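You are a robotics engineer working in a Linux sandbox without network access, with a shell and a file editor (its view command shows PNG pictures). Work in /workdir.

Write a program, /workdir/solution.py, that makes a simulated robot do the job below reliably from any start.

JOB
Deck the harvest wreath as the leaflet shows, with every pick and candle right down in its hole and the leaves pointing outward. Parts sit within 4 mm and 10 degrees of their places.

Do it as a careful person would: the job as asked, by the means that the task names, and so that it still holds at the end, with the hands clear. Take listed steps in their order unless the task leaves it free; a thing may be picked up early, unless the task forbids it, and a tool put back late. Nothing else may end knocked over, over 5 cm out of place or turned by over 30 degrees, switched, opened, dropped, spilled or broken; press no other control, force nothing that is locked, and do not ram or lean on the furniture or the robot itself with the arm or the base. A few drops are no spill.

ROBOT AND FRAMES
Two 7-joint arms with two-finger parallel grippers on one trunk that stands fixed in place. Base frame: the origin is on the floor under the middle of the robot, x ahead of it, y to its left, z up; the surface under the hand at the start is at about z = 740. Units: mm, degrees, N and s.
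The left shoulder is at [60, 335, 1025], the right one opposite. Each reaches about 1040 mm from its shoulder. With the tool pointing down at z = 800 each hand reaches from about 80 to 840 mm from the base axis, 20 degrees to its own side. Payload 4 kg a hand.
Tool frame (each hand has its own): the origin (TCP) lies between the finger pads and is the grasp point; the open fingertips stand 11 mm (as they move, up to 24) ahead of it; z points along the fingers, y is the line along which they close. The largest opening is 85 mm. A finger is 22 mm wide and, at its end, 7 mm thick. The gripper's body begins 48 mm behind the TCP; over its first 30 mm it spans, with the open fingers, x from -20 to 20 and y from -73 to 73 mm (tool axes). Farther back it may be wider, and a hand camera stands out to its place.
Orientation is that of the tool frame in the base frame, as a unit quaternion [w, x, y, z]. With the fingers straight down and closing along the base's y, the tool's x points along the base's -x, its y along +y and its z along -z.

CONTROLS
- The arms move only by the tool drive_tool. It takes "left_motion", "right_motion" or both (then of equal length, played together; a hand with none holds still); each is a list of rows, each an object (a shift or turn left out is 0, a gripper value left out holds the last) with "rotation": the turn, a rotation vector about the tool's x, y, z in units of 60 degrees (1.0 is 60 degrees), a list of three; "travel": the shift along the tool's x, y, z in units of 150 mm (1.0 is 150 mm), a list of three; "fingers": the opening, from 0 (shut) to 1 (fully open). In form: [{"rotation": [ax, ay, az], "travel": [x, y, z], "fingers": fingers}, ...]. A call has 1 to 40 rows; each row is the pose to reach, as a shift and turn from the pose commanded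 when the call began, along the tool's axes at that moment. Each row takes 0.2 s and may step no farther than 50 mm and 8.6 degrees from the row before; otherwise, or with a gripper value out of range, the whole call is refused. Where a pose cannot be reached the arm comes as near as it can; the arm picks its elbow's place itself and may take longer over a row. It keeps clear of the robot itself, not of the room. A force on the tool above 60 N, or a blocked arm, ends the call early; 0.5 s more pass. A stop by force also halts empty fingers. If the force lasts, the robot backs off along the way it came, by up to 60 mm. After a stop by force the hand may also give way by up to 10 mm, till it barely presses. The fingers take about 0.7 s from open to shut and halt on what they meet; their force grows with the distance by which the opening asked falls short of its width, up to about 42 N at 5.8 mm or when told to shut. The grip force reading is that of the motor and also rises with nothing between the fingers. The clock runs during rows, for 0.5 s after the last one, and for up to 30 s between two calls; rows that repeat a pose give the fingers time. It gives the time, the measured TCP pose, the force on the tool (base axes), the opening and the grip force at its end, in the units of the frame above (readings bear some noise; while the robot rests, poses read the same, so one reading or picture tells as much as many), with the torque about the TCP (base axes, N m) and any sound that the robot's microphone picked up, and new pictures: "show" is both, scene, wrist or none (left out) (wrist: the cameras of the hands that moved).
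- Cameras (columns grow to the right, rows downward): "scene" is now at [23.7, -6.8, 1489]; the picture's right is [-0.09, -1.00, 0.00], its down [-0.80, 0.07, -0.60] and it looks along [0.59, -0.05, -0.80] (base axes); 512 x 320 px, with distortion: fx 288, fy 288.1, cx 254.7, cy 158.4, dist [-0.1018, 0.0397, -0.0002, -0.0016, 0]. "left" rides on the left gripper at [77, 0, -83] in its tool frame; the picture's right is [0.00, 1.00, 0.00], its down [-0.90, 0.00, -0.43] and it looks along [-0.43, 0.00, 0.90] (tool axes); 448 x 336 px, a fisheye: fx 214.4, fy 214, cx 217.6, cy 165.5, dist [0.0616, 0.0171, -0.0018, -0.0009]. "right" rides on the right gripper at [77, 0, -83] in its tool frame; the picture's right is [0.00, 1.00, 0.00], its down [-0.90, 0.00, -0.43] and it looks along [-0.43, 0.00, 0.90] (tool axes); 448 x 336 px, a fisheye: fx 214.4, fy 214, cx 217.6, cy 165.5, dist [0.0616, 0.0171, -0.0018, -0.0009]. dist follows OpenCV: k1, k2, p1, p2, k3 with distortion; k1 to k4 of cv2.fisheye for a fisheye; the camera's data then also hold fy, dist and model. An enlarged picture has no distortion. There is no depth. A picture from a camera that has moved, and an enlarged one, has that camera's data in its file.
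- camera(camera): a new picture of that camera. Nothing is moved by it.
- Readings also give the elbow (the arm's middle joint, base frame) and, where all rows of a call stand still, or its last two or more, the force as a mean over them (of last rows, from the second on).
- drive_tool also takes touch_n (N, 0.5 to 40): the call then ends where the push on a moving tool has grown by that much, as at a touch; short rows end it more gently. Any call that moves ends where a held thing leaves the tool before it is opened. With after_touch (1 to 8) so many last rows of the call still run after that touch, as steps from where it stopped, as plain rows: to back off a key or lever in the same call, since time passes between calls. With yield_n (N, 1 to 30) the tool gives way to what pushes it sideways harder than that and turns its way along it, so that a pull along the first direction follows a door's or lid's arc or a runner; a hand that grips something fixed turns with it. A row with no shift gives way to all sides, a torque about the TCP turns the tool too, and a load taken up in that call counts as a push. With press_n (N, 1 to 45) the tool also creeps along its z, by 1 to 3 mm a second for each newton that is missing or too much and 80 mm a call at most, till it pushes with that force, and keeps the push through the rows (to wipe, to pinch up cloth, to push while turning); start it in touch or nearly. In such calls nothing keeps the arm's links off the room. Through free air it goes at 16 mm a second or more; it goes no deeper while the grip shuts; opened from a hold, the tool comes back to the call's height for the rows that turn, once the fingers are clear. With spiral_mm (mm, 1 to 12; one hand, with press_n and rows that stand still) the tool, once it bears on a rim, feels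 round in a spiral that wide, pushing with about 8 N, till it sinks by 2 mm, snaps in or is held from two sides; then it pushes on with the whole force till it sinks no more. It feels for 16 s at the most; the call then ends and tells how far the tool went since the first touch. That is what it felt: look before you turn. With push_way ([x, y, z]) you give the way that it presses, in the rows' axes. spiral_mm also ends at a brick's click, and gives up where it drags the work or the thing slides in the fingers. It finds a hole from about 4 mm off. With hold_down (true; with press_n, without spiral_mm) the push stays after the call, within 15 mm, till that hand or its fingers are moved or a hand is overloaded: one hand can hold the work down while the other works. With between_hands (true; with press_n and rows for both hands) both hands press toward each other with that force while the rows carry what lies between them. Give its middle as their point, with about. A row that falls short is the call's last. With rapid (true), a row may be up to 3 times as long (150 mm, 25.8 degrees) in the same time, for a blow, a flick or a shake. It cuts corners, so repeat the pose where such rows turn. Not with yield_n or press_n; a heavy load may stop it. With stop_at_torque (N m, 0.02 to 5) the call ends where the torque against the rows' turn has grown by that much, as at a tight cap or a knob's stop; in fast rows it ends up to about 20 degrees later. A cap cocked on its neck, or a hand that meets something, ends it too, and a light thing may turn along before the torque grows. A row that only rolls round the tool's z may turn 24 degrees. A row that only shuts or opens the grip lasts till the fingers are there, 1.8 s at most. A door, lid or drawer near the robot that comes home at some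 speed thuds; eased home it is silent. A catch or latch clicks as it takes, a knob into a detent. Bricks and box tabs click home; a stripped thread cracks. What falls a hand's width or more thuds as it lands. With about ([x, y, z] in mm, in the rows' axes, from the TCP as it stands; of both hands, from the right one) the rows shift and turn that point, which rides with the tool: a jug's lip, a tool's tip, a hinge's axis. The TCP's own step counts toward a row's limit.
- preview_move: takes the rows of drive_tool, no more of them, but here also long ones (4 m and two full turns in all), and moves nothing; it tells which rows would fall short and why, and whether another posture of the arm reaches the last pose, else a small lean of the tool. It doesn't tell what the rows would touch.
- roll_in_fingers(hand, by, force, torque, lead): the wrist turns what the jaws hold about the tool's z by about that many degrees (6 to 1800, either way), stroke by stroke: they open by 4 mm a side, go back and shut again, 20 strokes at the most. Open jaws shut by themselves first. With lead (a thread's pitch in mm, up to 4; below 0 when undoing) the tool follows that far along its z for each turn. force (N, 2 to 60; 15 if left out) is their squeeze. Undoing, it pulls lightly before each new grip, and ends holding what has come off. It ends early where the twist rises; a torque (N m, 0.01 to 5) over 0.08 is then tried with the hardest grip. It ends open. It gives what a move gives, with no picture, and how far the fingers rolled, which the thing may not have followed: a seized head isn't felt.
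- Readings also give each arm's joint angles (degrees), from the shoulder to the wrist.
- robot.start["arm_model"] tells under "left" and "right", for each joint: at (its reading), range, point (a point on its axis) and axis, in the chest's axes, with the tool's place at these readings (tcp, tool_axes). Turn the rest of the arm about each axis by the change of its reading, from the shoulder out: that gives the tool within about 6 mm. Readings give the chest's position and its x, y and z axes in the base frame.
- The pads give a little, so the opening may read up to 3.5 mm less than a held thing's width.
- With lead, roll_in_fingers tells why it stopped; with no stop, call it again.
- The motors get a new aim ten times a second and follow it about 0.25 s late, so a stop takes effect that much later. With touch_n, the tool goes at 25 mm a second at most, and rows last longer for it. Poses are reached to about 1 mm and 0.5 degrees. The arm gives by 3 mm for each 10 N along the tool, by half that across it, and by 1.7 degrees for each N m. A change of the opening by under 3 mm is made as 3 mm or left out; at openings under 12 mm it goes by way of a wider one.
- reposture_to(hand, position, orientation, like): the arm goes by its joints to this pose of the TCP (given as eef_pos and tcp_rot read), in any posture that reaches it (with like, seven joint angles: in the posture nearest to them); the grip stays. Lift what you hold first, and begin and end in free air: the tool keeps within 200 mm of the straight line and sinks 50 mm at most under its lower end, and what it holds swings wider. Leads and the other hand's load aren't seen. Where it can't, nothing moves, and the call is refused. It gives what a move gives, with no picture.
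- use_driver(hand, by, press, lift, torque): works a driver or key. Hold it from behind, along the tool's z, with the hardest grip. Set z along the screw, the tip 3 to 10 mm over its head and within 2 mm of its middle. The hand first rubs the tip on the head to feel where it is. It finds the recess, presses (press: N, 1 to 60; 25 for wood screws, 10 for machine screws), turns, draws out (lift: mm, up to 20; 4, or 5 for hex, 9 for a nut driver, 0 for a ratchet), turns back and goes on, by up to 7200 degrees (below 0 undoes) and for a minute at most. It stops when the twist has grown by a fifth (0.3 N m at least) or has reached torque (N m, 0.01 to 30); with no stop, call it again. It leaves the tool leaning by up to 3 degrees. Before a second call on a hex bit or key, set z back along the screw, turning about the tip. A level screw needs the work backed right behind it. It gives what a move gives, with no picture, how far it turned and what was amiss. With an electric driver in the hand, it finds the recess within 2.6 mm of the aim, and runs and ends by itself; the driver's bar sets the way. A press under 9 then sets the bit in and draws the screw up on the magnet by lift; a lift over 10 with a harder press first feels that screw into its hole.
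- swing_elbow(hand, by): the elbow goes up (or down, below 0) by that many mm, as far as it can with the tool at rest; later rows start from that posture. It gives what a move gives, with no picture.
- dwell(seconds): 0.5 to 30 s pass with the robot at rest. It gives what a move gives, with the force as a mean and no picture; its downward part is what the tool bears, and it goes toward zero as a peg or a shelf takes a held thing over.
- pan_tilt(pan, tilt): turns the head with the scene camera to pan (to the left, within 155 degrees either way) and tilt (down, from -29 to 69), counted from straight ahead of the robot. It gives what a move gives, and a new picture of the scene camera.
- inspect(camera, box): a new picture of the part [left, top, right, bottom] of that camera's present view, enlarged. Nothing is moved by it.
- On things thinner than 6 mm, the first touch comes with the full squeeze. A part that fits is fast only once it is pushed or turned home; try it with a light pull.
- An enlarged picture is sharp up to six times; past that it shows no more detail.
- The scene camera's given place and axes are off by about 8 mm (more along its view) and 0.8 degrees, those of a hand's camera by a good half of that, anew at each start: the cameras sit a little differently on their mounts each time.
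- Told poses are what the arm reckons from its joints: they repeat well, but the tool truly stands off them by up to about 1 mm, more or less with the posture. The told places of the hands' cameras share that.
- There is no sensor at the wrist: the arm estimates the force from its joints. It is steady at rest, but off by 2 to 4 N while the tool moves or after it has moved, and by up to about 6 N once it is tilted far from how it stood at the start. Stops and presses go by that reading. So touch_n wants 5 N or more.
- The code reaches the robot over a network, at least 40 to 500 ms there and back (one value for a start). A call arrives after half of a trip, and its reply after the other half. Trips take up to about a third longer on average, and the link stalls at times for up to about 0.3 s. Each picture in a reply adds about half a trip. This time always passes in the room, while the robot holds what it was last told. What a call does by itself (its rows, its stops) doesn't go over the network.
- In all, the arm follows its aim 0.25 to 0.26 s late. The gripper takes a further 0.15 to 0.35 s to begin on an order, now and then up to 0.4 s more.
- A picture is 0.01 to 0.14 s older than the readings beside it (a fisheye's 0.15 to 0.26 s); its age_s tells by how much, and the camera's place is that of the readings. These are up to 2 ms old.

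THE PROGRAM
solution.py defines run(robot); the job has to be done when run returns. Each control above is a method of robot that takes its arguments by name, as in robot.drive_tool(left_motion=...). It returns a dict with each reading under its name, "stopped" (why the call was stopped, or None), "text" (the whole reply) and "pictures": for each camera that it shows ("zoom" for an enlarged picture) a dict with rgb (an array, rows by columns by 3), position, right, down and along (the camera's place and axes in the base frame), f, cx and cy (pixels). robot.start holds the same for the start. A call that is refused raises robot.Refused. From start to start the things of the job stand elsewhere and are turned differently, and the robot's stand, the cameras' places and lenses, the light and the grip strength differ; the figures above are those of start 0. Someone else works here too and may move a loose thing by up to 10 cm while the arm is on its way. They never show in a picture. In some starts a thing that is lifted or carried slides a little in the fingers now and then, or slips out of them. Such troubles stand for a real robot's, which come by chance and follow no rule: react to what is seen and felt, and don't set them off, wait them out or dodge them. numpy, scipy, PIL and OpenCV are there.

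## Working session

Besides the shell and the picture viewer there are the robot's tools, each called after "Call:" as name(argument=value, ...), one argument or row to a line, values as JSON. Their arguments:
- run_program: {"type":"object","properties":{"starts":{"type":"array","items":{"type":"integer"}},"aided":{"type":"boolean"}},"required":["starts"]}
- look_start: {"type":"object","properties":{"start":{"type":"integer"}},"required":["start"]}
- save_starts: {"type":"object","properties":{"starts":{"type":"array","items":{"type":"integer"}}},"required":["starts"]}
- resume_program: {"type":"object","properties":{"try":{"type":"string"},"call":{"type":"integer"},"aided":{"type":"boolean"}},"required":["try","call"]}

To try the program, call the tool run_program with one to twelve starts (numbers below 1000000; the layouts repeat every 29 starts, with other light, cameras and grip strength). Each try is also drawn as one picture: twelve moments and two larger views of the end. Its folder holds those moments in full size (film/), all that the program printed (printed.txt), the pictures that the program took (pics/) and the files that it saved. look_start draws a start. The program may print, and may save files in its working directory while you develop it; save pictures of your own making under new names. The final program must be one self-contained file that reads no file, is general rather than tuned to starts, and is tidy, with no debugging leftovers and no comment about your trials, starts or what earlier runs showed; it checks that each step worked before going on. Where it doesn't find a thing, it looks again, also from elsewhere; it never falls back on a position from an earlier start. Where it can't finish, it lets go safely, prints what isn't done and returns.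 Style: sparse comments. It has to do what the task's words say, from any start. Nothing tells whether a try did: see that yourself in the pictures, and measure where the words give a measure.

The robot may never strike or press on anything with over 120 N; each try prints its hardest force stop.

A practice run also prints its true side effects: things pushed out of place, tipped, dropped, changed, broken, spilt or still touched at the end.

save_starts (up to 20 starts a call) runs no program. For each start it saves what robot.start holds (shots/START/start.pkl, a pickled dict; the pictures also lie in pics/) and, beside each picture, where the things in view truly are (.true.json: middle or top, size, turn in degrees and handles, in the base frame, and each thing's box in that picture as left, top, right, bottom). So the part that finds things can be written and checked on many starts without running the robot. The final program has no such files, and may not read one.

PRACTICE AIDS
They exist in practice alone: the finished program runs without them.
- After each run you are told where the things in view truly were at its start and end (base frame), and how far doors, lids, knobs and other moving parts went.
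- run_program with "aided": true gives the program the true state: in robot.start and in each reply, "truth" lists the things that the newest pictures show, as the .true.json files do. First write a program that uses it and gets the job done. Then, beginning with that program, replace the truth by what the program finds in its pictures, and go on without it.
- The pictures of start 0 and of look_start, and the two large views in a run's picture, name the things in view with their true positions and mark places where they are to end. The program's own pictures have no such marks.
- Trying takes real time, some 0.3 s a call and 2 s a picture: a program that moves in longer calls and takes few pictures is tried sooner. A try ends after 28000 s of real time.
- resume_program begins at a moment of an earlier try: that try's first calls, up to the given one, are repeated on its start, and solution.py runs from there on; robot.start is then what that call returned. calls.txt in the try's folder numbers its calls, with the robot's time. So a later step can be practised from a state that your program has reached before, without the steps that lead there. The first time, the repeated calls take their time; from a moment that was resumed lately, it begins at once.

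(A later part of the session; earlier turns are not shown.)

```bash
cd /workdir && cat src/s4_arm.py
```

```text
# ---------------------------------------------------------------- arms

class Trouble(Exception):
    """A step did not work out; the caller looks again and goes on."""


class Refusal(Trouble):
    """The robot did not take a call."""


class Slip(Trouble):
    """A part has left its place between the fingers."""


class Chain:
    """An arm's kinematics."""
    REST = np.array([-10.0, 25, -45, 85, 15, 80, 0])

    def __init__(self, start, side):
        model = start['arm_model'][side]
        chest = from_axes(start['chest axes'], start['chest position'])
        self.zero, self.limits = np.array(model['at']), np.array(model['range'])
        self.points = carry(chest, np.array(model['point']))
        self.axes = unit(model['axis']) @ chest[:3, :3].T
        self.tool = chest @ from_axes(model['tool_axes'], model['tcp'])
        self.cross = np.array([np.cross(np.eye(3), axis) for axis in self.axes])

    def forward(self, Q):
        R, t = np.eye(3), np.zeros((len(Q), 3))
        joints, axes = np.empty((2, len(Q), 7, 3))
        for i, a in enumerate(np.radians(Q - self.zero).T[..., None, None]):
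            joints[:, i], axes[:, i] = R @ self.points[i] + t, R @ self.axes[i]
            R = R @ (np.eye(3) + np.sin(a) * self.cross[i] + (1 - np.cos(a)) * self.cross[i] @ self.cross[i])
            t = joints[:, i] - R @ self.points[i]
        return frame(R, t) @ self.tool, joints, axes

    def solve(self, tools):
        """Elbow-up joint angles for tool poses, and how many degrees they keep from limits and singularities."""
        Q = np.tile(self.REST, (len(tools), 1))
        lo, hi = self.limits.T
        for i in range(45):
            T, joints, axes = self.forward(Q)
            lean = unit(np.cross(T[:, :3, 2], tools[:, :3, 2])) * np.radians(angle(T[:, :3, 2], tools[:, :3, 2]))[:, None]
            error = np.c_[(tools[:, :3, 3] - T[:, :3, 3]) / 300, lean]
            J = np.concatenate([np.cross(axes, T[:, None, :3, 3] - joints) / 300, axes], 2).swapaxes(1, 2)
            pushed = np.maximum(Q - hi + 25, 0) + np.minimum(Q - lo - 25, 0)
            ease = np.radians(((self.REST - Q) * (0.2, 0.2, 0.2, 0, 0.06, 0, 0) - pushed * (0.4, 0.4, 0.4, 0, 0.4, 0.6, 0)) * (i < 37))
            wanted = error - (J @ ease[..., None])[..., 0]
            step = ease + (J.swapaxes(1, 2) @ np.linalg.solve(J @ J.swapaxes(1, 2) + 2e-3 * np.eye(6), wanted[..., None]))[..., 0]
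            step *= np.minimum(1, 0.3 / np.maximum(np.abs(step).max(1, keepdims=True), 1e-9))
            Q[:, :6] = np.clip(Q + np.degrees(step), lo, hi)[:, :6]
        T, _, axes = self.forward(Q)
        roll = np.arctan2((np.cross(T[:, :3, 0], tools[:, :3, 0]) * axes[:, 6]).sum(1), (T[:, :3, 0] * tools[:, :3, 0]).sum(1))
        Q[:, 6] = wrap(Q[:, 6] + np.degrees(roll))
        room = np.minimum(Q - lo, hi - Q) - (0, 0, 0, 3, 0, 0, 8)
        room = np.minimum(room.min(1), Q[:, 5] - 8)
        return Q, np.where(norm(error, axis=1) < 0.005, room, -99)

    def stretch(self, position, direction):
        """The wrist's distance from the shoulder for such tool poses, as a share of the arm's length."""
        shoulder, elbow, wrist = self.points[[1, 3, 5]]
        back = norm(self.tool[:3, 3] - wrist)
        return norm(position - back * direction - shoulder, axis=-1) / (norm(elbow - shoulder) + norm(wrist - elbow))

    def balls(self, Q):
        """Points along the upper arm and forearm, whose radius is about 55 mm."""
        joints = self.forward(Q)[1]
        s = np.linspace(0, 1, 7)[:, None]
        return np.concatenate([joints[:, a, None] * (1 - s) + joints[:, b, None] * s for a, b in ((2, 3), (3, 5))], 1)


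class Arm:
    def __init__(self, robot, readings, side):
        self.robot, self.readings, self.side = robot, readings, side
        self.sign = 1 if side == 'left' else -1
        self.chain = Chain(robot.start, side)
        self.lens = robot.start['pictures'][side]
        self.offset, self.error, self.bias = np.eye(4), np.eye(4), np.eye(4)
        self.told_mount = inv(self.tool) @ camera_pose(self.lens)
        self.told_pairs, self.dead_ends = [], []
        self.home = frame(turn((0, 180, 0)), (330, self.sign * 480, 1080)) @ spin(2, 90.0)
        self.world = self.other = None
        self.held, self.held_at = None, 0.0
        self.settled = True

    @property
    def told(self):
        w, x, y, z = self.readings[self.side + '_tcp_rot']
        return frame(Rotation.from_quat((x, y, z, w)).as_matrix(), self.readings[self.side + '_eef_pos'])

    @property
    def tool(self):
        return self.offset @ self.bias @ self.told

    @property
    def mount(self):
        return self.told_mount @ self.error

    @property
    def joints(self):
        return np.array(self.readings[self.side + '_joint angles'])

    @property
    def opening(self):
        return float(np.clip(self.readings[self.side + '_opening'], 0, 85))

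    def find_bias(self):
        """Splits the told gap from tool to camera into the mount and a constant shift of the tool's reading."""
        A = np.concatenate([np.c_[tool[:3, :3], np.eye(3)] for tool, _ in self.told_pairs] + [0.2 * np.eye(6)[3:]])
        b = np.concatenate([eye - tool[:3, 3] for tool, eye in self.told_pairs] + [np.zeros(3)])
        x = np.linalg.lstsq(A, b, rcond=None)[0]
        self.told_mount[:3, 3], self.bias = x[:3], shift(x[3:])

    def call(self, control, **arguments):
        try:
            reply = control(**arguments)
        except self.robot.Refused as refusal:
            raise Refusal(f'the {self.side} arm refused a move ({refusal})')
        self.readings.update(reply)
        self.settled = False
        if self.held and abs(self.opening - self.held_at) > 5:
            self.held_at = self.opening
            raise Slip(f'the {self.held.shape.name} slipped')
        return reply

    def drive(self, tools, opening=None, **options):
        """Drives through these poses, a row each. True if it ran to its end."""
        moves = inv(self.tool) @ tools
        turns = Rotation.from_matrix(moves[:, :3, :3]).as_rotvec(degrees=True)
        rows = [{'travel': (p / 150).tolist(), 'rotation': (r / 60).tolist()} for p, r in zip(moves[:, :3, 3], turns)]
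        if opening is not None:
            rows[0]['fingers'] = float(np.clip(opening / 85, 0, 1))
        return not self.call(self.robot.drive_tool, **{self.side + '_motion': rows}, **options)['stopped']

    def slide(self, goal, step=15.0, hold=1, **options):
        move = inv(self.tool) @ goal
        rotation = Rotation.from_matrix(move[:3, :3]).as_rotvec(degrees=True)
        n = int(np.clip(np.ceil(max(norm(move[:3, 3]) / step, norm(rotation) / 6)), 1, 40 - hold))
        s = np.minimum(np.arange(1, n + hold + 1) / n, 1)[:, None]
        return self.drive(self.tool @ frame(turn(rotation * s), move[:3, 3] * s), **options)

    def sweep(self, goal, ends):
        """Drives the tool along the way that it takes in a straight joint move between two postures, easing in and out."""
        misses = np.array([self.tool, goal])[:, :3, 3] - self.chain.forward(ends)[0][:, :3, 3]

        def along(s):
            shares = np.c_[1 - s, s]
            return shift(shares @ misses) @ self.chain.forward(shares @ ends)[0]

        s = np.linspace(0, 1, 101)
        tools = along(s)
        steps = np.maximum(norm(np.diff(tools[:, :3, 3], axis=0), axis=1) / 36, rotation_between(tools[1:], tools[:-1]) / 6.5)
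        rows = np.r_[0, np.cumsum(np.maximum(steps, np.ptp(ends, axis=0).max() / 800))]
        cuts = np.linspace(0, rows[-1], int(rows[-1] / 19) + 2)
        for a, b in zip(cuts, cuts[1:]):
            n = int(b - a) + 3
            speeds = np.minimum(np.minimum(np.arange(1, n + 1), np.arange(n, 0, -1)), 3)
            tools = along(np.interp(a + (b - a) * np.cumsum(speeds) / speeds.sum(), rows, s))
            if not self.drive(tools):
                raise Trouble(f'the {self.side} arm was stopped on its way')
            if not self.stands_at(tools[-1]):
                return

    def stands_at(self, pose):
        return norm(self.tool[:3, 3] - pose[:3, 3]) < 8 and rotation_between(self.tool, pose) < 4

    def take_posture(self, pose, posture):
        """Goes by the joints where the drive fell short or has left the elbow far from its place."""
        arrived, path = self.stands_at(pose), np.linspace(self.joints, posture, 24)
        elbows = self.chain.forward(path)[1][:, 3]
        if arrived and norm(elbows[0] - elbows[-1]) < 130:
            return
        if min(self.clearance(path).min(), self.gap_to_other(path).min()) < (20 if arrived else 5):
            if arrived:
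                return
            raise Trouble(f'the {self.side} arm fell short')
        dbg('  reposture', self.side, arrived, self.joints.round(), posture.round(), quiet=arrived)
        told = inv(self.offset @ self.bias) @ pose
        x, y, z, w = Rotation.from_matrix(told[:3, :3]).as_quat().tolist()
        try:
            stopped = self.call(self.robot.reposture_to, hand=self.side, position=told[:3, 3].tolist(),
                                orientation=[w, x, y, z], like=posture.tolist())['stopped']
        except Refusal:
            stopped = not arrived
        if stopped:
            raise Trouble(f'the {self.side} arm did not get to its place')

    def fingers(self, opening):
        self.drive(np.array([self.tool] * 5), opening)

    def withdraw(self, distance):
        return self.slide(self.tool @ shift(-distance * UP), step=10.0)

    def spheres(self, Q):
        """The whole arm as coarse spheres: centres for each posture, and radii."""
        hand = np.array([(0, 28, 0, 36), (0, -28, 0, 36), (0, 42, -55, 44), (0, -42, -55, 44), (0, 0, -110, 58), (72, 0, -95, 34),
                         (45, 0, -160, 58), (0, 0, -210, 55), (0, 0, -260, 55)], float)
        balls = self.chain.balls(Q)
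        return np.concatenate([carry(self.chain.forward(Q)[0], hand[:, :3]), balls], 1), np.r_[hand[:, 3], [58] * balls.shape[1]]

    def gap_to_other(self, Q, other_Q=None):
        mine, r = self.spheres(Q)
        theirs, s = self.other.spheres(self.other.joints[None] if other_Q is None else other_Q)
        return (norm(mine[:, :, None] - theirs[:, None], axis=-1) - r[:, None] - s).min((1, 2))

    def clearance(self, Q, tools=None, opening=None):
        """How far the arm and what it holds keep from the things on the table, for each posture."""
        tools = self.chain.forward(Q)[0] if tools is None else tools
        opening = self.opening if opening is None else opening
        room = np.minimum(self.world.hand_clearance(tools, opening, opening), self.world.distance(self.chain.balls(Q)).min(1) - 58)
        if self.held:
            room = np.minimum(room, self.world.distance(carry(tools @ self.held.pose, self.held.shape.surface)).min(1))
        return room

    def raised(self, tool, height):
        """The pose lifted, and drawn toward the shoulder as far as the arm's length asks for."""
        inward = unit((self.chain.points[1] - tool[:3, 3]) * (1, 1, 0))
        poses = shift(height * UP + np.outer(np.arange(0, 150, 5), inward)) @ tool
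        return poses[np.argmax(self.chain.stretch(poses[:, :3, 3], poses[:, :3, 2]) < 0.975)]

    def route(self, goal, gap):
        """Straight joint moves that lead to the goal, each as its last pose and its two postures, or None."""
        lifts = (0, 45, 100, 180)
        poses = np.array([self.raised(T, h) if h else T for T in (self.tool, goal) for h in lifts] + [self.home])
        Q, room = self.chain.solve(poses)
        Q[0], room[0] = self.joints, 1
        if room[4] < 0:
            return None
        ends = self.clearance(Q[[0, 4]])
        gap = min(gap, self.gap_to_other(Q[:1])[0] - 3)

        @lru_cache(maxsize=None)
        def free(a, b):
            path = np.linspace(Q[a], Q[b], int(np.abs((Q[b] - Q[a]) * (1, 1, 1, 1, 0.5, 0.5, 0.2)).max() / 1.5) + 3)
            needed = np.minimum(12, np.minimum(ends[0] if a == 0 else 99, ends[1] if b == 4 else 99) - 2.5)
            X = self.chain.forward(path)[0][:, :3, 3]
            stray = norm(X[:, None] - np.linspace(X[0], X[-1], 20), axis=-1).min(1).max()
            return (stray < 260 and X[:, 2].min() > min(X[0, 2], X[-1, 2]) - 40 and self.gap_to_other(path).min() > gap
                    and self.clearance(path).min() > needed)

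        options = sorted(itertools.product(range(4), range(4, 8)), key=lambda o: lifts[o[0]] + lifts[o[1] - 4])
        for middle in ((), (8,)):
            for a, b in options:
                stops = list(dict.fromkeys((0, a, *middle, b, 4)))
                legs = list(zip(stops, stops[1:]))
                if (room[stops] >= 0).all() and all(free(*leg) for leg in legs):
                    return [(poses[j], Q[[i, j]]) for i, j in legs]
        return None

    def travel(self, goal, gap=40.0):
        """A move through free air; the other arm makes way where it has to."""
        if norm(goal[:3, 3] - self.tool[:3, 3]) < 2 and rotation_between(goal, self.tool) < 1:
            return
        legs = self.route(goal, gap)
        if legs is None and gap > 10 and not self.other.held:
            self.other.travel(self.other.home, gap=10)
            legs = self.route(goal, gap)
        self.dead_ends.append((goal, 120))
        if legs is None:
            raise Trouble(f'the {self.side} arm has no clear way')
        try:
            for pose, postures in legs:
                self.sweep(pose, postures)
                self.take_posture(pose, postures[1])
        except Slip:
            self.dead_ends.pop()
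            raise
        self.dead_ends.pop()

    def shoot(self, target, radius):
        """An enlarged picture of a ball around the target, once both arms are at rest."""
        if not (self.settled and self.other.settled):
            self.call(self.robot.dwell, seconds=0.5)
            self.settled = self.other.settled = True
        lens = self.lens
        x = carry(inv(self.tool @ self.mount), target)
        off = np.radians(angle(x, UP))
        middle = unit(x[:2]) * lens['f'] * off * (1 + lens['dist'][0] * off ** 2) + (lens['cx'], lens['cy'])
        half = max(lens['f'] * np.arctan(radius / norm(x)), 37)
        size = np.array(lens['rgb'].shape[1::-1])
        middle = np.clip(middle, 20, size - 20)
        box = np.r_[np.maximum(middle - half, 0), np.minimum(middle + half, size)]
        picture = self.robot.inspect(camera=self.side, box=np.round(box).astype(int).tolist())['pictures']['zoom']
        self.told_pairs.append((self.told, np.array(picture['position'])))
        view = View.of(picture, self.offset @ camera_pose(picture) @ self.error)
        for arm in (self, self.other):
            view.hide_hand(arm.tool, arm.opening)
        return view

    def looks(self, target, radius, distance, count, twist=0.0):
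        """Pictures of the target from well separated directions; twist also varies the camera's roll."""
        sights = np.concatenate([[-UP]] + [circle(n) * np.sin(a) - UP * np.cos(a) for n, a in ((8, 0.3), (12, 0.56))])
        cameras = (frame(p=target - sights * distance) @ pointing(sights))[:, None] @ spin(2, np.arange(0, 360, 30.0))
        tools = cameras.reshape(-1, 4, 4) @ spin(0, -13.0) @ inv(self.mount)
        sights = np.repeat(sights, 12, 0)
        Q, room = self.chain.solve(tools)
        usable, taken = room > 4, []
        while len(taken) < count and usable.any():
            cost = (np.abs(Q - self.joints) * (1, 1, 1, 1, 1, 1, 0.6)).max(1) / 12 + np.maximum(15 - room, 0) / 4
            if taken:
                cost -= np.min([np.minimum(angle(sights, sights[i]), 45) + twist * np.minimum(np.abs(Q[:, 6] - Q[i, 6]), 90)
                                for i in taken], 0)
            else:
                cost -= angle(sights, -UP) / 4
            i = np.argmin(np.where(usable, cost, np.inf))
            usable[i] = False
            if self.clearance(Q[i:i + 1])[0] < 20:
                continue
            try:
                self.travel(tools[i])
            except Slip:
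                raise
            except Trouble:
                usable &= rotation_between(tools, tools[i]) > 35
                continue
            taken.append(i)
            yield self.shoot(target, radius)
```

```bash
cd /workdir && cat src/s5_plan.py src/s6_setup.py
```

```text
# ---------------------------------------------------------------- planning

TIGHTEST, APPROACH = -3.5, 70.0


@lru_cache(maxsize=None)
def grasps(kind):
    """Tool poses in the part's frame, and what each costs for a poor hold."""
    shape = SHAPES[kind]
    (lo, hi), reach = shape.span, tip_reach(shape.width)
    heights = np.linspace(lo, hi, 7)[1::2] if hi - lo > 20 else [(lo + hi) / 2]
    if shape.round:
        twists, asides, depths, flips = [0], (-4, 0, 4), (6, 10, 14), [0]
    else:
        twists = (-90, -70, -52, -38, -24, -12, 0, 12, 24, 38, 52, 70)
        asides, depths, flips = (-8, -7, -5.5, -3, 0, 3, 5.5, 7, 8), (1, 3, 5, 7), (0, 180)
    twist, height, lean, aside, depth, flip = lattice(twists, heights, range(0, 360, 10), asides, depths, flips).reshape(-1, 6).T
    G = spin(2, twist) @ shift(np.outer(height, UP)) @ spin(1, lean) @ shift(np.c_[aside, 0 * aside, depth - reach]) @ spin(2, flip)
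    x, _, z = np.moveaxis(carry(inv(G), np.outer(np.arange(lo, hi + 1), UP)), -1, 0)
    within = np.minimum(11 - np.abs(x), np.minimum(reach - z, z - reach + 30))
    hold = np.minimum(np.clip(within / 10, 0, 1).sum(1) / min(hi - lo + 1, 20), 1)
    G, twist, hold = (column[hold > 0.12] for column in (G, twist, hold))
    axis = np.outer(np.linspace(0, shape.surface[:, 2].max(), 12), UP)
    room = hand_distance(carry(inv(G), axis), shape.width, shape.width).min(1) - shape.width / 2 + 3
    if not shape.round:
        room = np.minimum(room, hand_distance(carry(inv(G), shape.pieces[0].surface), shape.width, shape.width + 14).min(1))
    cost = 3 * np.log(hold.max() / hold) + np.maximum(1.5 - room, 0) ** 2 + (twist / 50) ** 2
    return G[room > -0.5], cost[room > -0.5]


def spins(shape, step=15.0):
    return spin(2, np.arange(0, 360, step) if shape.round else [0.0])


def room_at(world, tools, part, play):
    """The hand's room around this part. Fixed things may come nearer than other parts, but must not be touched."""
    points, radii = hand_points(round(part.shape.width), round(part.shape.width + 2 * play))
    X = carry(tools.astype(np.float32), points)
    fixed, loose = ((d.reshape(X.shape[:-1]) - radii).min(-1)
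                    for d in (world.fixed_distance(X.reshape(-1, 3)), world.parts_distance(X.reshape(-1, 3), part)))
    return np.minimum(2 * fixed - 1.5, loose + 1)


def clearance_at(world, tools, part):
    """The room with open fingers at these poses, and with shut ones on the way up from there."""
    room = room_at(world, tools, part, 2)
    for height in (9, 20):
        free = room > TIGHTEST
        if free.any():
            room[free] = np.minimum(room[free], room_at(world, shift(height * UP) @ tools[free], part, 0))
    return room


def opening_at(world, tool, part):
    """The opening that leaves the most room on both faces of the fingers."""
    plays = np.array([7, 5.5, 4, 3, 2])
    rooms = np.array([room_at(world, tool, part, play) for play in plays])
    return part.shape.width + 2 * plays[np.argmax(np.minimum(plays, rooms) + 0.05 * plays)]


class Options:
    """The cost of each grasp at each pose of the part, worked out only as far as needed."""

    def __init__(self, arm, part, grasps, poses, cost=0.0):
        self.arm, self.part, self.grasps, self.poses = arm, part, grasps, poses
        direction, position = np.moveaxis(poses[:, :3] @ grasps[:, None, :, 2:], -1, 0)
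        tilt, stretch = angle(direction, -UP), arm.chain.stretch(position, direction)
        cost = cost + (tilt / 32) ** 2 + (np.maximum(stretch - 0.93, 0) / 0.04) ** 2 + np.maximum(-arm.sign * position[..., 1], 0) / 150
        self.cost = np.where((tilt < 72) & (stretch < 0.99), cost, np.inf)
        rows, columns = np.nonzero(np.isfinite(self.cost))
        corners = carry((poses[columns] @ grasps[rows]).astype(np.float32), hand_corners(part.shape.width))
        blocked = arm.world.fixed_distance(corners.reshape(-1, 3)).reshape(corners.shape[:2]).min(1, initial=0) < -1
        self.cost[rows[blocked], columns[blocked]] = np.inf
        self.known = np.isinf(self.cost)

    @property
    def sure(self):
        return np.where(self.known, self.cost, np.inf)

    def work_out(self, rows, count=4):
        pending = np.where(self.cost[rows] < self.sure[rows].min(1, keepdims=True), self.cost[rows], np.inf)
        columns = np.argsort(pending, 1)[:, :count]
        wanted = np.isfinite(np.take_along_axis(pending, columns, 1))
        rows, columns = np.broadcast_to(rows[:, None], columns.shape)[wanted], columns[wanted]
        if not len(rows):
            return
        tools, world, chain = self.poses[columns] @ self.grasps[rows], self.arm.world, self.arm.chain
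        Q, slack = chain.solve(np.r_[tools, tools @ shift(-APPROACH * UP), shift(40 * UP) @ tools])
        slack = slack.reshape(3, -1).min(0)
        room = np.where(slack > 2, world.distance(chain.balls(Q[:len(tools)])).min(1) - 68, -9)
        if (room > 0).any():
            room[room > 0] = np.minimum(room[room > 0], clearance_at(world, tools[room > 0], self.part))
        extra = (np.maximum(6 - room, 0) / 2.6) ** 2 + 2 * np.maximum(-room, 0) + (np.maximum(15 - slack, 0) / 8) ** 2
        extra += 0.3 * (Q[:len(tools), 6] / 120) ** 2
        for pose, reach in self.arm.dead_ends:
            extra += 6 * ((norm(tools[:, :3, 3] - pose[:3, 3], axis=1) < reach) & (rotation_between(tools, pose) < 30))
        self.cost[rows, columns] += np.where(room > TIGHTEST, extra, np.inf)
        self.known[rows, columns] = True


def cheapest(base, tables, limit):
    """The grasp that is cheapest over all tables together: its cost, itself and the part's pose in each table."""
    for i in range(70):
        bound = base + sum(table.cost.min(1) for table in tables)
        sure = base + sum(table.sure.min(1) for table in tables)
        if bound.min() >= min(sure.min() - 0.12 * i, limit):
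            break
        rows = np.argsort(bound)[:10 + i // 2]
        for table in tables:
            table.work_out(rows[bound[rows] < limit])
    best = sure.argmin()
    return sure[best], tables[0].grasps[best], [table.poses[table.sure[best].argmin()] for table in tables]


def seats(world, part):
    """The poses at which the part may end in the ring."""
    loose = [other for other in world.loose() if other is not part]
    poses = [world.seat(hole) for hole in world.empty_holes([part.kind])]
    poses = [shift(UP) @ pose @ spins(part.shape) for pose in poses
             if all(other.shape.distance(carry(inv(other.pose) @ pose, part.shape.surface)).min() > -2 for other in loose)]
    return np.concatenate(poses + [np.zeros((0, 4, 4))]), 0.0


def free_spot(world, part):
    """A place on the table, in front of the board, that is clear of other things."""
    spots = carry(world.board, lattice([-BOARD_SIZE[0] - 75], np.arange(-180, 181, 30), [-BOARD_THICK]).reshape(-1, 3))
    free = np.minimum(world.parts_distance(spots + 15 * UP, part), world.fixed_distance(spots + 45 * UP) * 2)
    return spots[np.argmax(np.minimum(free, 85) - 0.03 * np.abs(spots[:, 1] - world.ring[1, 3]))]


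def rests(world, part):
    """Poses at which the part may be laid down so that it is easy to take again, and their costs."""
    shape, spot = part.shape, free_spot(world, part)
    yaw, tilt = lattice(range(0, 360, 30), shape.rests).reshape(-1, 2).T
    poses = spin(2, yaw) @ spin(1, tilt) @ shift(-np.mean(shape.span) * UP)
    poses = shift(spot + np.outer(1.5 - carry(poses, shape.surface)[..., 2].min(1), UP)) @ poses
    turns = spins(shape, 30.0)
    return (poses[:, None] @ turns).reshape(-1, 4, 4), np.repeat((tilt - shape.rests[0]) / 20, len(turns))


def plan_pick(arms, part, targets, limit):
    """The arm and the grasp that take the part so that it can reach one of the targets, if any are given; or None."""
    G, base = grasps(part.kind)
    best = None
    if targets and not len(targets[0]):
        return None
    for arm in sorted(arms, key=lambda arm: -arm.sign * part.middle[1]):
        poses = part.pose @ spins(part.shape)
        usable = np.isfinite(Options(arm, part, G, poses).cost).any(1)
        if usable.any():
            tables = [Options(arm, part, G[usable], *stage) for stage in ((poses,), targets) if stage]
            cost, grasp, (pose, *_) = cheapest(base[usable], tables, limit)
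            if cost < limit:
                best, limit = (arm, inv(part.pose) @ pose @ grasp), cost - 1.5
    return best


def plan_place(arm, targets, limit):
    """The best of the targets for what the arm holds, or None."""
    if not len(targets[0]):
        return None
    cost, _, (pose,) = cheapest(np.zeros(1), [Options(arm, arm.held, inv(arm.held.pose)[None], *targets)], limit)
    return pose if cost < limit else None

def way_out(arms, part):
    """The direction in which the shortest free shift brings the part to where it can be taken, or None."""
    world, pose = arms[0].world, part.pose
    X, shifts = carry(pose, part.shape.surface), np.arange(7, 141, 7)[:, None, None] * circle(24)
    paths = X[::2] + shifts[:, :, None]
    free = np.minimum.accumulate(world.distance(paths, part).min(-1)) > min(world.distance(X, part).min(), 0) - 1.5
    room = free * np.minimum(world.distance(paths + 10 * UP, part), 20).mean(-1)
    for move in [shifts[i, k] for i in (1, 3, 7, 12, 19) for k in np.argsort(-room[i])[:5] if free[i, k]]:
        part.pose = shift(move) @ pose
        plan = plan_pick(arms, part, None, 40)
        part.pose = pose
        if plan:
            return unit(move)
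    return None


def best_stroke(arms, part, tips, merit):
    """Of these paths for the shut fingertips, the best that keeps clear of other things: its arm and tool poses; or None."""
    world, strokes = arms[0].world, tips @ shift(-tip_reach(0) * UP)
    room = world.hand_clearance(strokes[:, ::4], 0, 0, part).min(1)
    for arm in sorted(arms, key=lambda arm: -arm.sign * part.middle[1]):
        tools = np.concatenate([strokes[:, ::2], shift(APPROACH * UP) @ strokes[:, :1]], 1)
        slack = arm.chain.solve(tools.reshape(-1, 4, 4))[1].reshape(len(tools), -1).min(1)
        worth = np.where((slack > 4) & (room > -3), np.minimum(room, 4) + merit, -np.inf)
        if np.isfinite(worth.max()):
            return arm, strokes[worth.argmax()]
    return None


def plan_drag(arms, part):
    """A stroke that rolls a lying part out of a corner, from behind or by its top; or None."""
    way = way_out(arms, part)
    if way is None:
        return None
    top = np.r_[part.middle[:2], carry(part.pose, part.shape.surface)[:, 2].max()]
    behind, tilt, yaw, roll = lattice((0, 5, 17, 24), (0, 20, 40), range(0, 360, 30), (0, 90)).reshape(-1, 4).T
    places = top - np.outer(behind, way) - np.outer(np.maximum(behind - 9, 3) * 0.7 - tilt / 10, UP)
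    tips = shift(places) @ spin(2, yaw) @ spin(1, 180 - tilt) @ spin(2, roll)
    return best_stroke(arms, part, shift(np.outer(np.linspace(0, 28, 9), way)) @ tips[:, None], behind / 5 - tilt / 8)


def plan_turn(arms, part):
    """A stroke that pushes a leaf's tip round in its hole, toward the outside; or None."""
    seat = arms[0].world.seat(part.hole)
    astray = heading(inv(seat) @ part.pose)
    tilt, yaw, flip = lattice((0, 20, 35), range(0, 360, 45), (0, 180)).reshape(-1, 3).T
    tips = shift((47, 0, 44)) @ spin(2, yaw) @ spin(1, tilt) @ spin(2, flip - yaw) @ spin(1, 180.0)
    beside = spin(2, np.sign(astray) * np.arange(60.0)) @ tips[:, None]
    blade = carry(inv(beside @ shift(-tip_reach(0) * UP)), part.shape.pieces[0].vertices)
    touching = beside[np.arange(len(tips)), np.argmax(hand_distance(blade, 0, 0).min(-1) > 0, 1)]
    arc = np.sign(astray) * np.linspace(abs(astray) + 9, max(abs(astray) - 60, -3), 13)
    return best_stroke(arms, part, seat @ spin(2, arc) @ touching[:, None], -tilt / 8)


# ---------------------------------------------------------------- finding things

class Bench:
    """Finds the ring, the board and the parts, and keeps the world up to date."""

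    def __init__(self, robot):
        self.robot = robot
        readings = dict(robot.start)
        self.arms = left, right = [Arm(robot, readings, side) for side in ('left', 'right')]
        left.other, right.other = right, left
        self.head = robot.start['pictures']['scene']
        self.use(World(level(620, 0, RING_TOP, 0)))

    def use(self, world):
        self.world = world
        for arm in self.arms:
            arm.world = world

    def nearest_arm(self, point):
        return self.arms[int(point[1] < 0)]

    def missing(self, kinds=SHAPES):
        known = [part.kind for part in self.world.parts]
        return [kind for kind in kinds if known.count(kind) < PATTERN.count(kind)]

    def overview(self, target, radius):
        """An enlarged picture from the head."""
        head = self.head
        x = carry(inv(camera_pose(head)), target)
        size = np.array(head['rgb'].shape[1::-1])
        middle = np.clip(x[:2] / x[2] * head['f'] + (head['cx'], head['cy']), 30, size - 30)
        half = head['f'] * radius / x[2] * np.array([1, 0.625])
        box = np.r_[np.maximum(middle - half, 0), np.minimum(middle + half, size)]
        picture = self.robot.inspect(camera='scene', box=np.round(box).astype(int).tolist())['pictures']['zoom']
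        return View.of(picture, camera_pose(picture))

    def first_look(self):
        ahead = self.world.ring[:3, 3]
        for pan in (None, 0, 25, -25):
            if pan is not None:
                for arm in self.arms:
                    arm.travel(arm.home)
                self.head = self.robot.pan_tilt(pan=pan, tilt=50)['pictures']['scene']
            middle = spot_ring(self.overview(ahead, 600), ahead, 350)
            if middle is not None:
                return self.use(World(shift(middle)))
        raise Trouble('the ring was not found')

    def calibrate(self, arm):
        arm.offset = arm.error = np.eye(4)
        sightings = []
        for view in arm.looks(self.world.ring[:3, 3], 145, 300, 9, twist=0.3):
            holes, centres = find_ring(view, self.world.ring, range(16), 110)
            if len(holes) < 11:
                continue
            self.world.ring = adjust_ring(self.world.ring, holes, centres)
            sightings.append((view, holes, view.project(centres)))
            if len(sightings) >= 4:
                ring, error, miss = calibrate(sightings[-4:], self.world.ring)
                if miss < 3:
                    arm.error = error
                    arm.find_bias()
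                    return ring
        return None

    def set_up(self):
        for arm in self.arms:
            arm.fingers(85)
        for _ in range(3):
            self.first_look()
            left, right = rings = [self.calibrate(arm) for arm in self.arms]
            if left is not None and right is not None and norm(left[:3, 3] - right[:3, 3]) < 6:
                break
        else:
            raise Trouble("the ring's holes were not found")
        self.use(World(level(*np.mean(rings, 0)[:3, 3], heading(left) + wrap(heading(right) - heading(left), 90) / 2)))
        for arm, ring in zip(self.arms, rings):
            arm.offset = shift(self.world.ring[:3, 3] - ring[:3, 3])
        self.survey()

    def survey(self):
        world, views = self.world, []
        for distance in (310, 400):
            for arm in self.arms[::-1]:
                for x, y, radius in ((-125, 255, 150), (75, 225, 125)):
                    views += arm.looks(carry(world.board, (x, y * arm.sign, 10)), radius * distance / 310, distance, 3)
            board = find_board(views, world.board)
            if board is not None:
                world.board, world.leaflet = board, board @ inv(world.board) @ world.leaflet
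                leaflet = find_leaflet(views, world.leaflet)
                if leaflet is not None:
                    world.leaflet, world.leaflet_width = leaflet, LEAFLET_SIZE[0] + 5
                    break
        if board is None:
            raise Trouble('the board was not found')
        self.take_in(views, self.missing())
        self.search(SHAPES, carry(world.board, (-BOARD_SIZE[0] - 60, 0, 0)))

    def add(self, part):
        """Takes a part into the world if the pictures leave no doubt and its place is not another's."""
        if part is None or part.quality < 0.55 or part.evidence < 600:
            return False
        if any(norm(other.middle - part.middle) < 14 for other in self.world.parts):
            return False
        upright = swung(part.pose, part.middle, UP)
        stands_free = self.world.fixed_distance(carry(upright, part.shape.pieces[0].surface)).min() > 2.5
        if part.shape.round and part.tilt < 11 and (stands_free or self.world.sunk(upright)):
            part.pose = upright
        self.world.parts.append(part)
        self.world.note_seats()
        return True

    def take_in(self, views, kinds):
        doubtful = []
        for kind, spots in spot_parts(views, kinds, self.world) if kinds else ():
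            for spot in spots[:12]:
                if self.missing([kind]) and self.world.parts_distance(spot[None])[0] > 3:
                    part = fit_part(views, kind, spot, self.world)
                    if part and not self.add(part) and part.quality > 0.3 and part.evidence > 300:
                        doubtful.append(part)
        for part in sorted(doubtful, key=lambda part: -part.evidence)[:4]:
            if self.missing([part.kind]) and self.world.parts_distance(part.middle[None])[0] > 3:
                self.add(self.examine(part))

    def examine(self, part):
        """The part as it shows in new close views of its place, or None."""
        views = list(self.nearest_arm(part.middle).looks(part.middle, part.shape.radius + 45, 220, 3))
        return fit_part(views, part.kind, part.middle, self.world, [part.pose])

    def search(self, kinds, around):
        """Looks over the table, nearest places first, till no part of these kinds is missing."""
        around = np.r_[around[:2], self.world.table + 20]
        tiles = carry(self.world.board, lattice((-320, -120, 80), np.arange(-440, 441, 220), [10]).reshape(-1, 3))
        for middle in [around, *tiles[np.argsort(norm(tiles - around, axis=1))]]:
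            if self.missing(kinds):
                self.take_in(list(self.nearest_arm(middle).looks(middle, 160, 320, 3)), self.missing(kinds))

    def review(self, part):
        """Finds the part anew, at its place or elsewhere; near the ring, the ring's place is checked first."""
        world, arm = self.world, self.nearest_arm(part.middle)
        if len(world.empty_holes()) > 1 and norm(part.middle - world.ring[:3, 3]) < 165:
            if not any(self.follow_ring(view) for view in arm.looks(world.ring[:3, 3], 165, 310, 2)):
                self.find_ring_again(arm)
        found = self.examine(part)
        world.parts.remove(part)
        if not self.add(found):
            self.search([part.kind], part.middle)

    def in_plain_sight(self, view, points):
        rays = np.linspace(points + 2 * UP, view.eye, 60).reshape(-1, 3)
        held = [arm.held.shape.distance(carry(inv(arm.tool @ arm.held.pose), rays)).min() for arm in self.arms if arm.held]
        return view.shows(points).all() and min(held + [self.world.parts_distance(rays).min()]) > 0

    def follow_ring(self, view):
        """Corrects the ring's pose by the empty holes in the view. False if they are not where they were."""
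        world = self.world
        shown = [hole for hole in world.empty_holes() if self.in_plain_sight(view, world.mouths()[hole] + RIMS[hole] * circle(8))]
        holes, centres = find_rims(view, world.ring, world.empty_holes(), 5)
        if len(holes) < max(len(shown) / 2, 1):
            dbg('  rims', shown, holes)
            return False
        dbg('  rims', shown, holes, norm(adjust_ring(world.ring, holes, centres)[:3, 3] - world.ring[:3, 3]), quiet=norm(adjust_ring(world.ring, holes, centres)[:3, 3] - world.ring[:3, 3]) < 1.5)
        world.move_ring(adjust_ring(world.ring, holes, centres))
        return True

    def find_ring_again(self, arm):
        world = self.world
        dbg('ring lost')
        for view in arm.looks(world.ring[:3, 3], 230, 340, 4):
            holes, centres = find_ring(view, world.ring, world.empty_holes(), 130)
            if len(holes) >= max(len(world.empty_holes()) / 2, 1):
                middle = spot_ring(view, world.ring[:3, 3], 130)
                dbg('ring at', middle, holes)
                yaw = heading(inv(HOLES[holes[0]])) + np.degrees(np.arctan2(*(centres[0] - middle)[1::-1]))
                world.move_ring(adjust_ring(level(*middle, yaw), holes, centres))
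                return
        raise Trouble('the ring was not found again')
```

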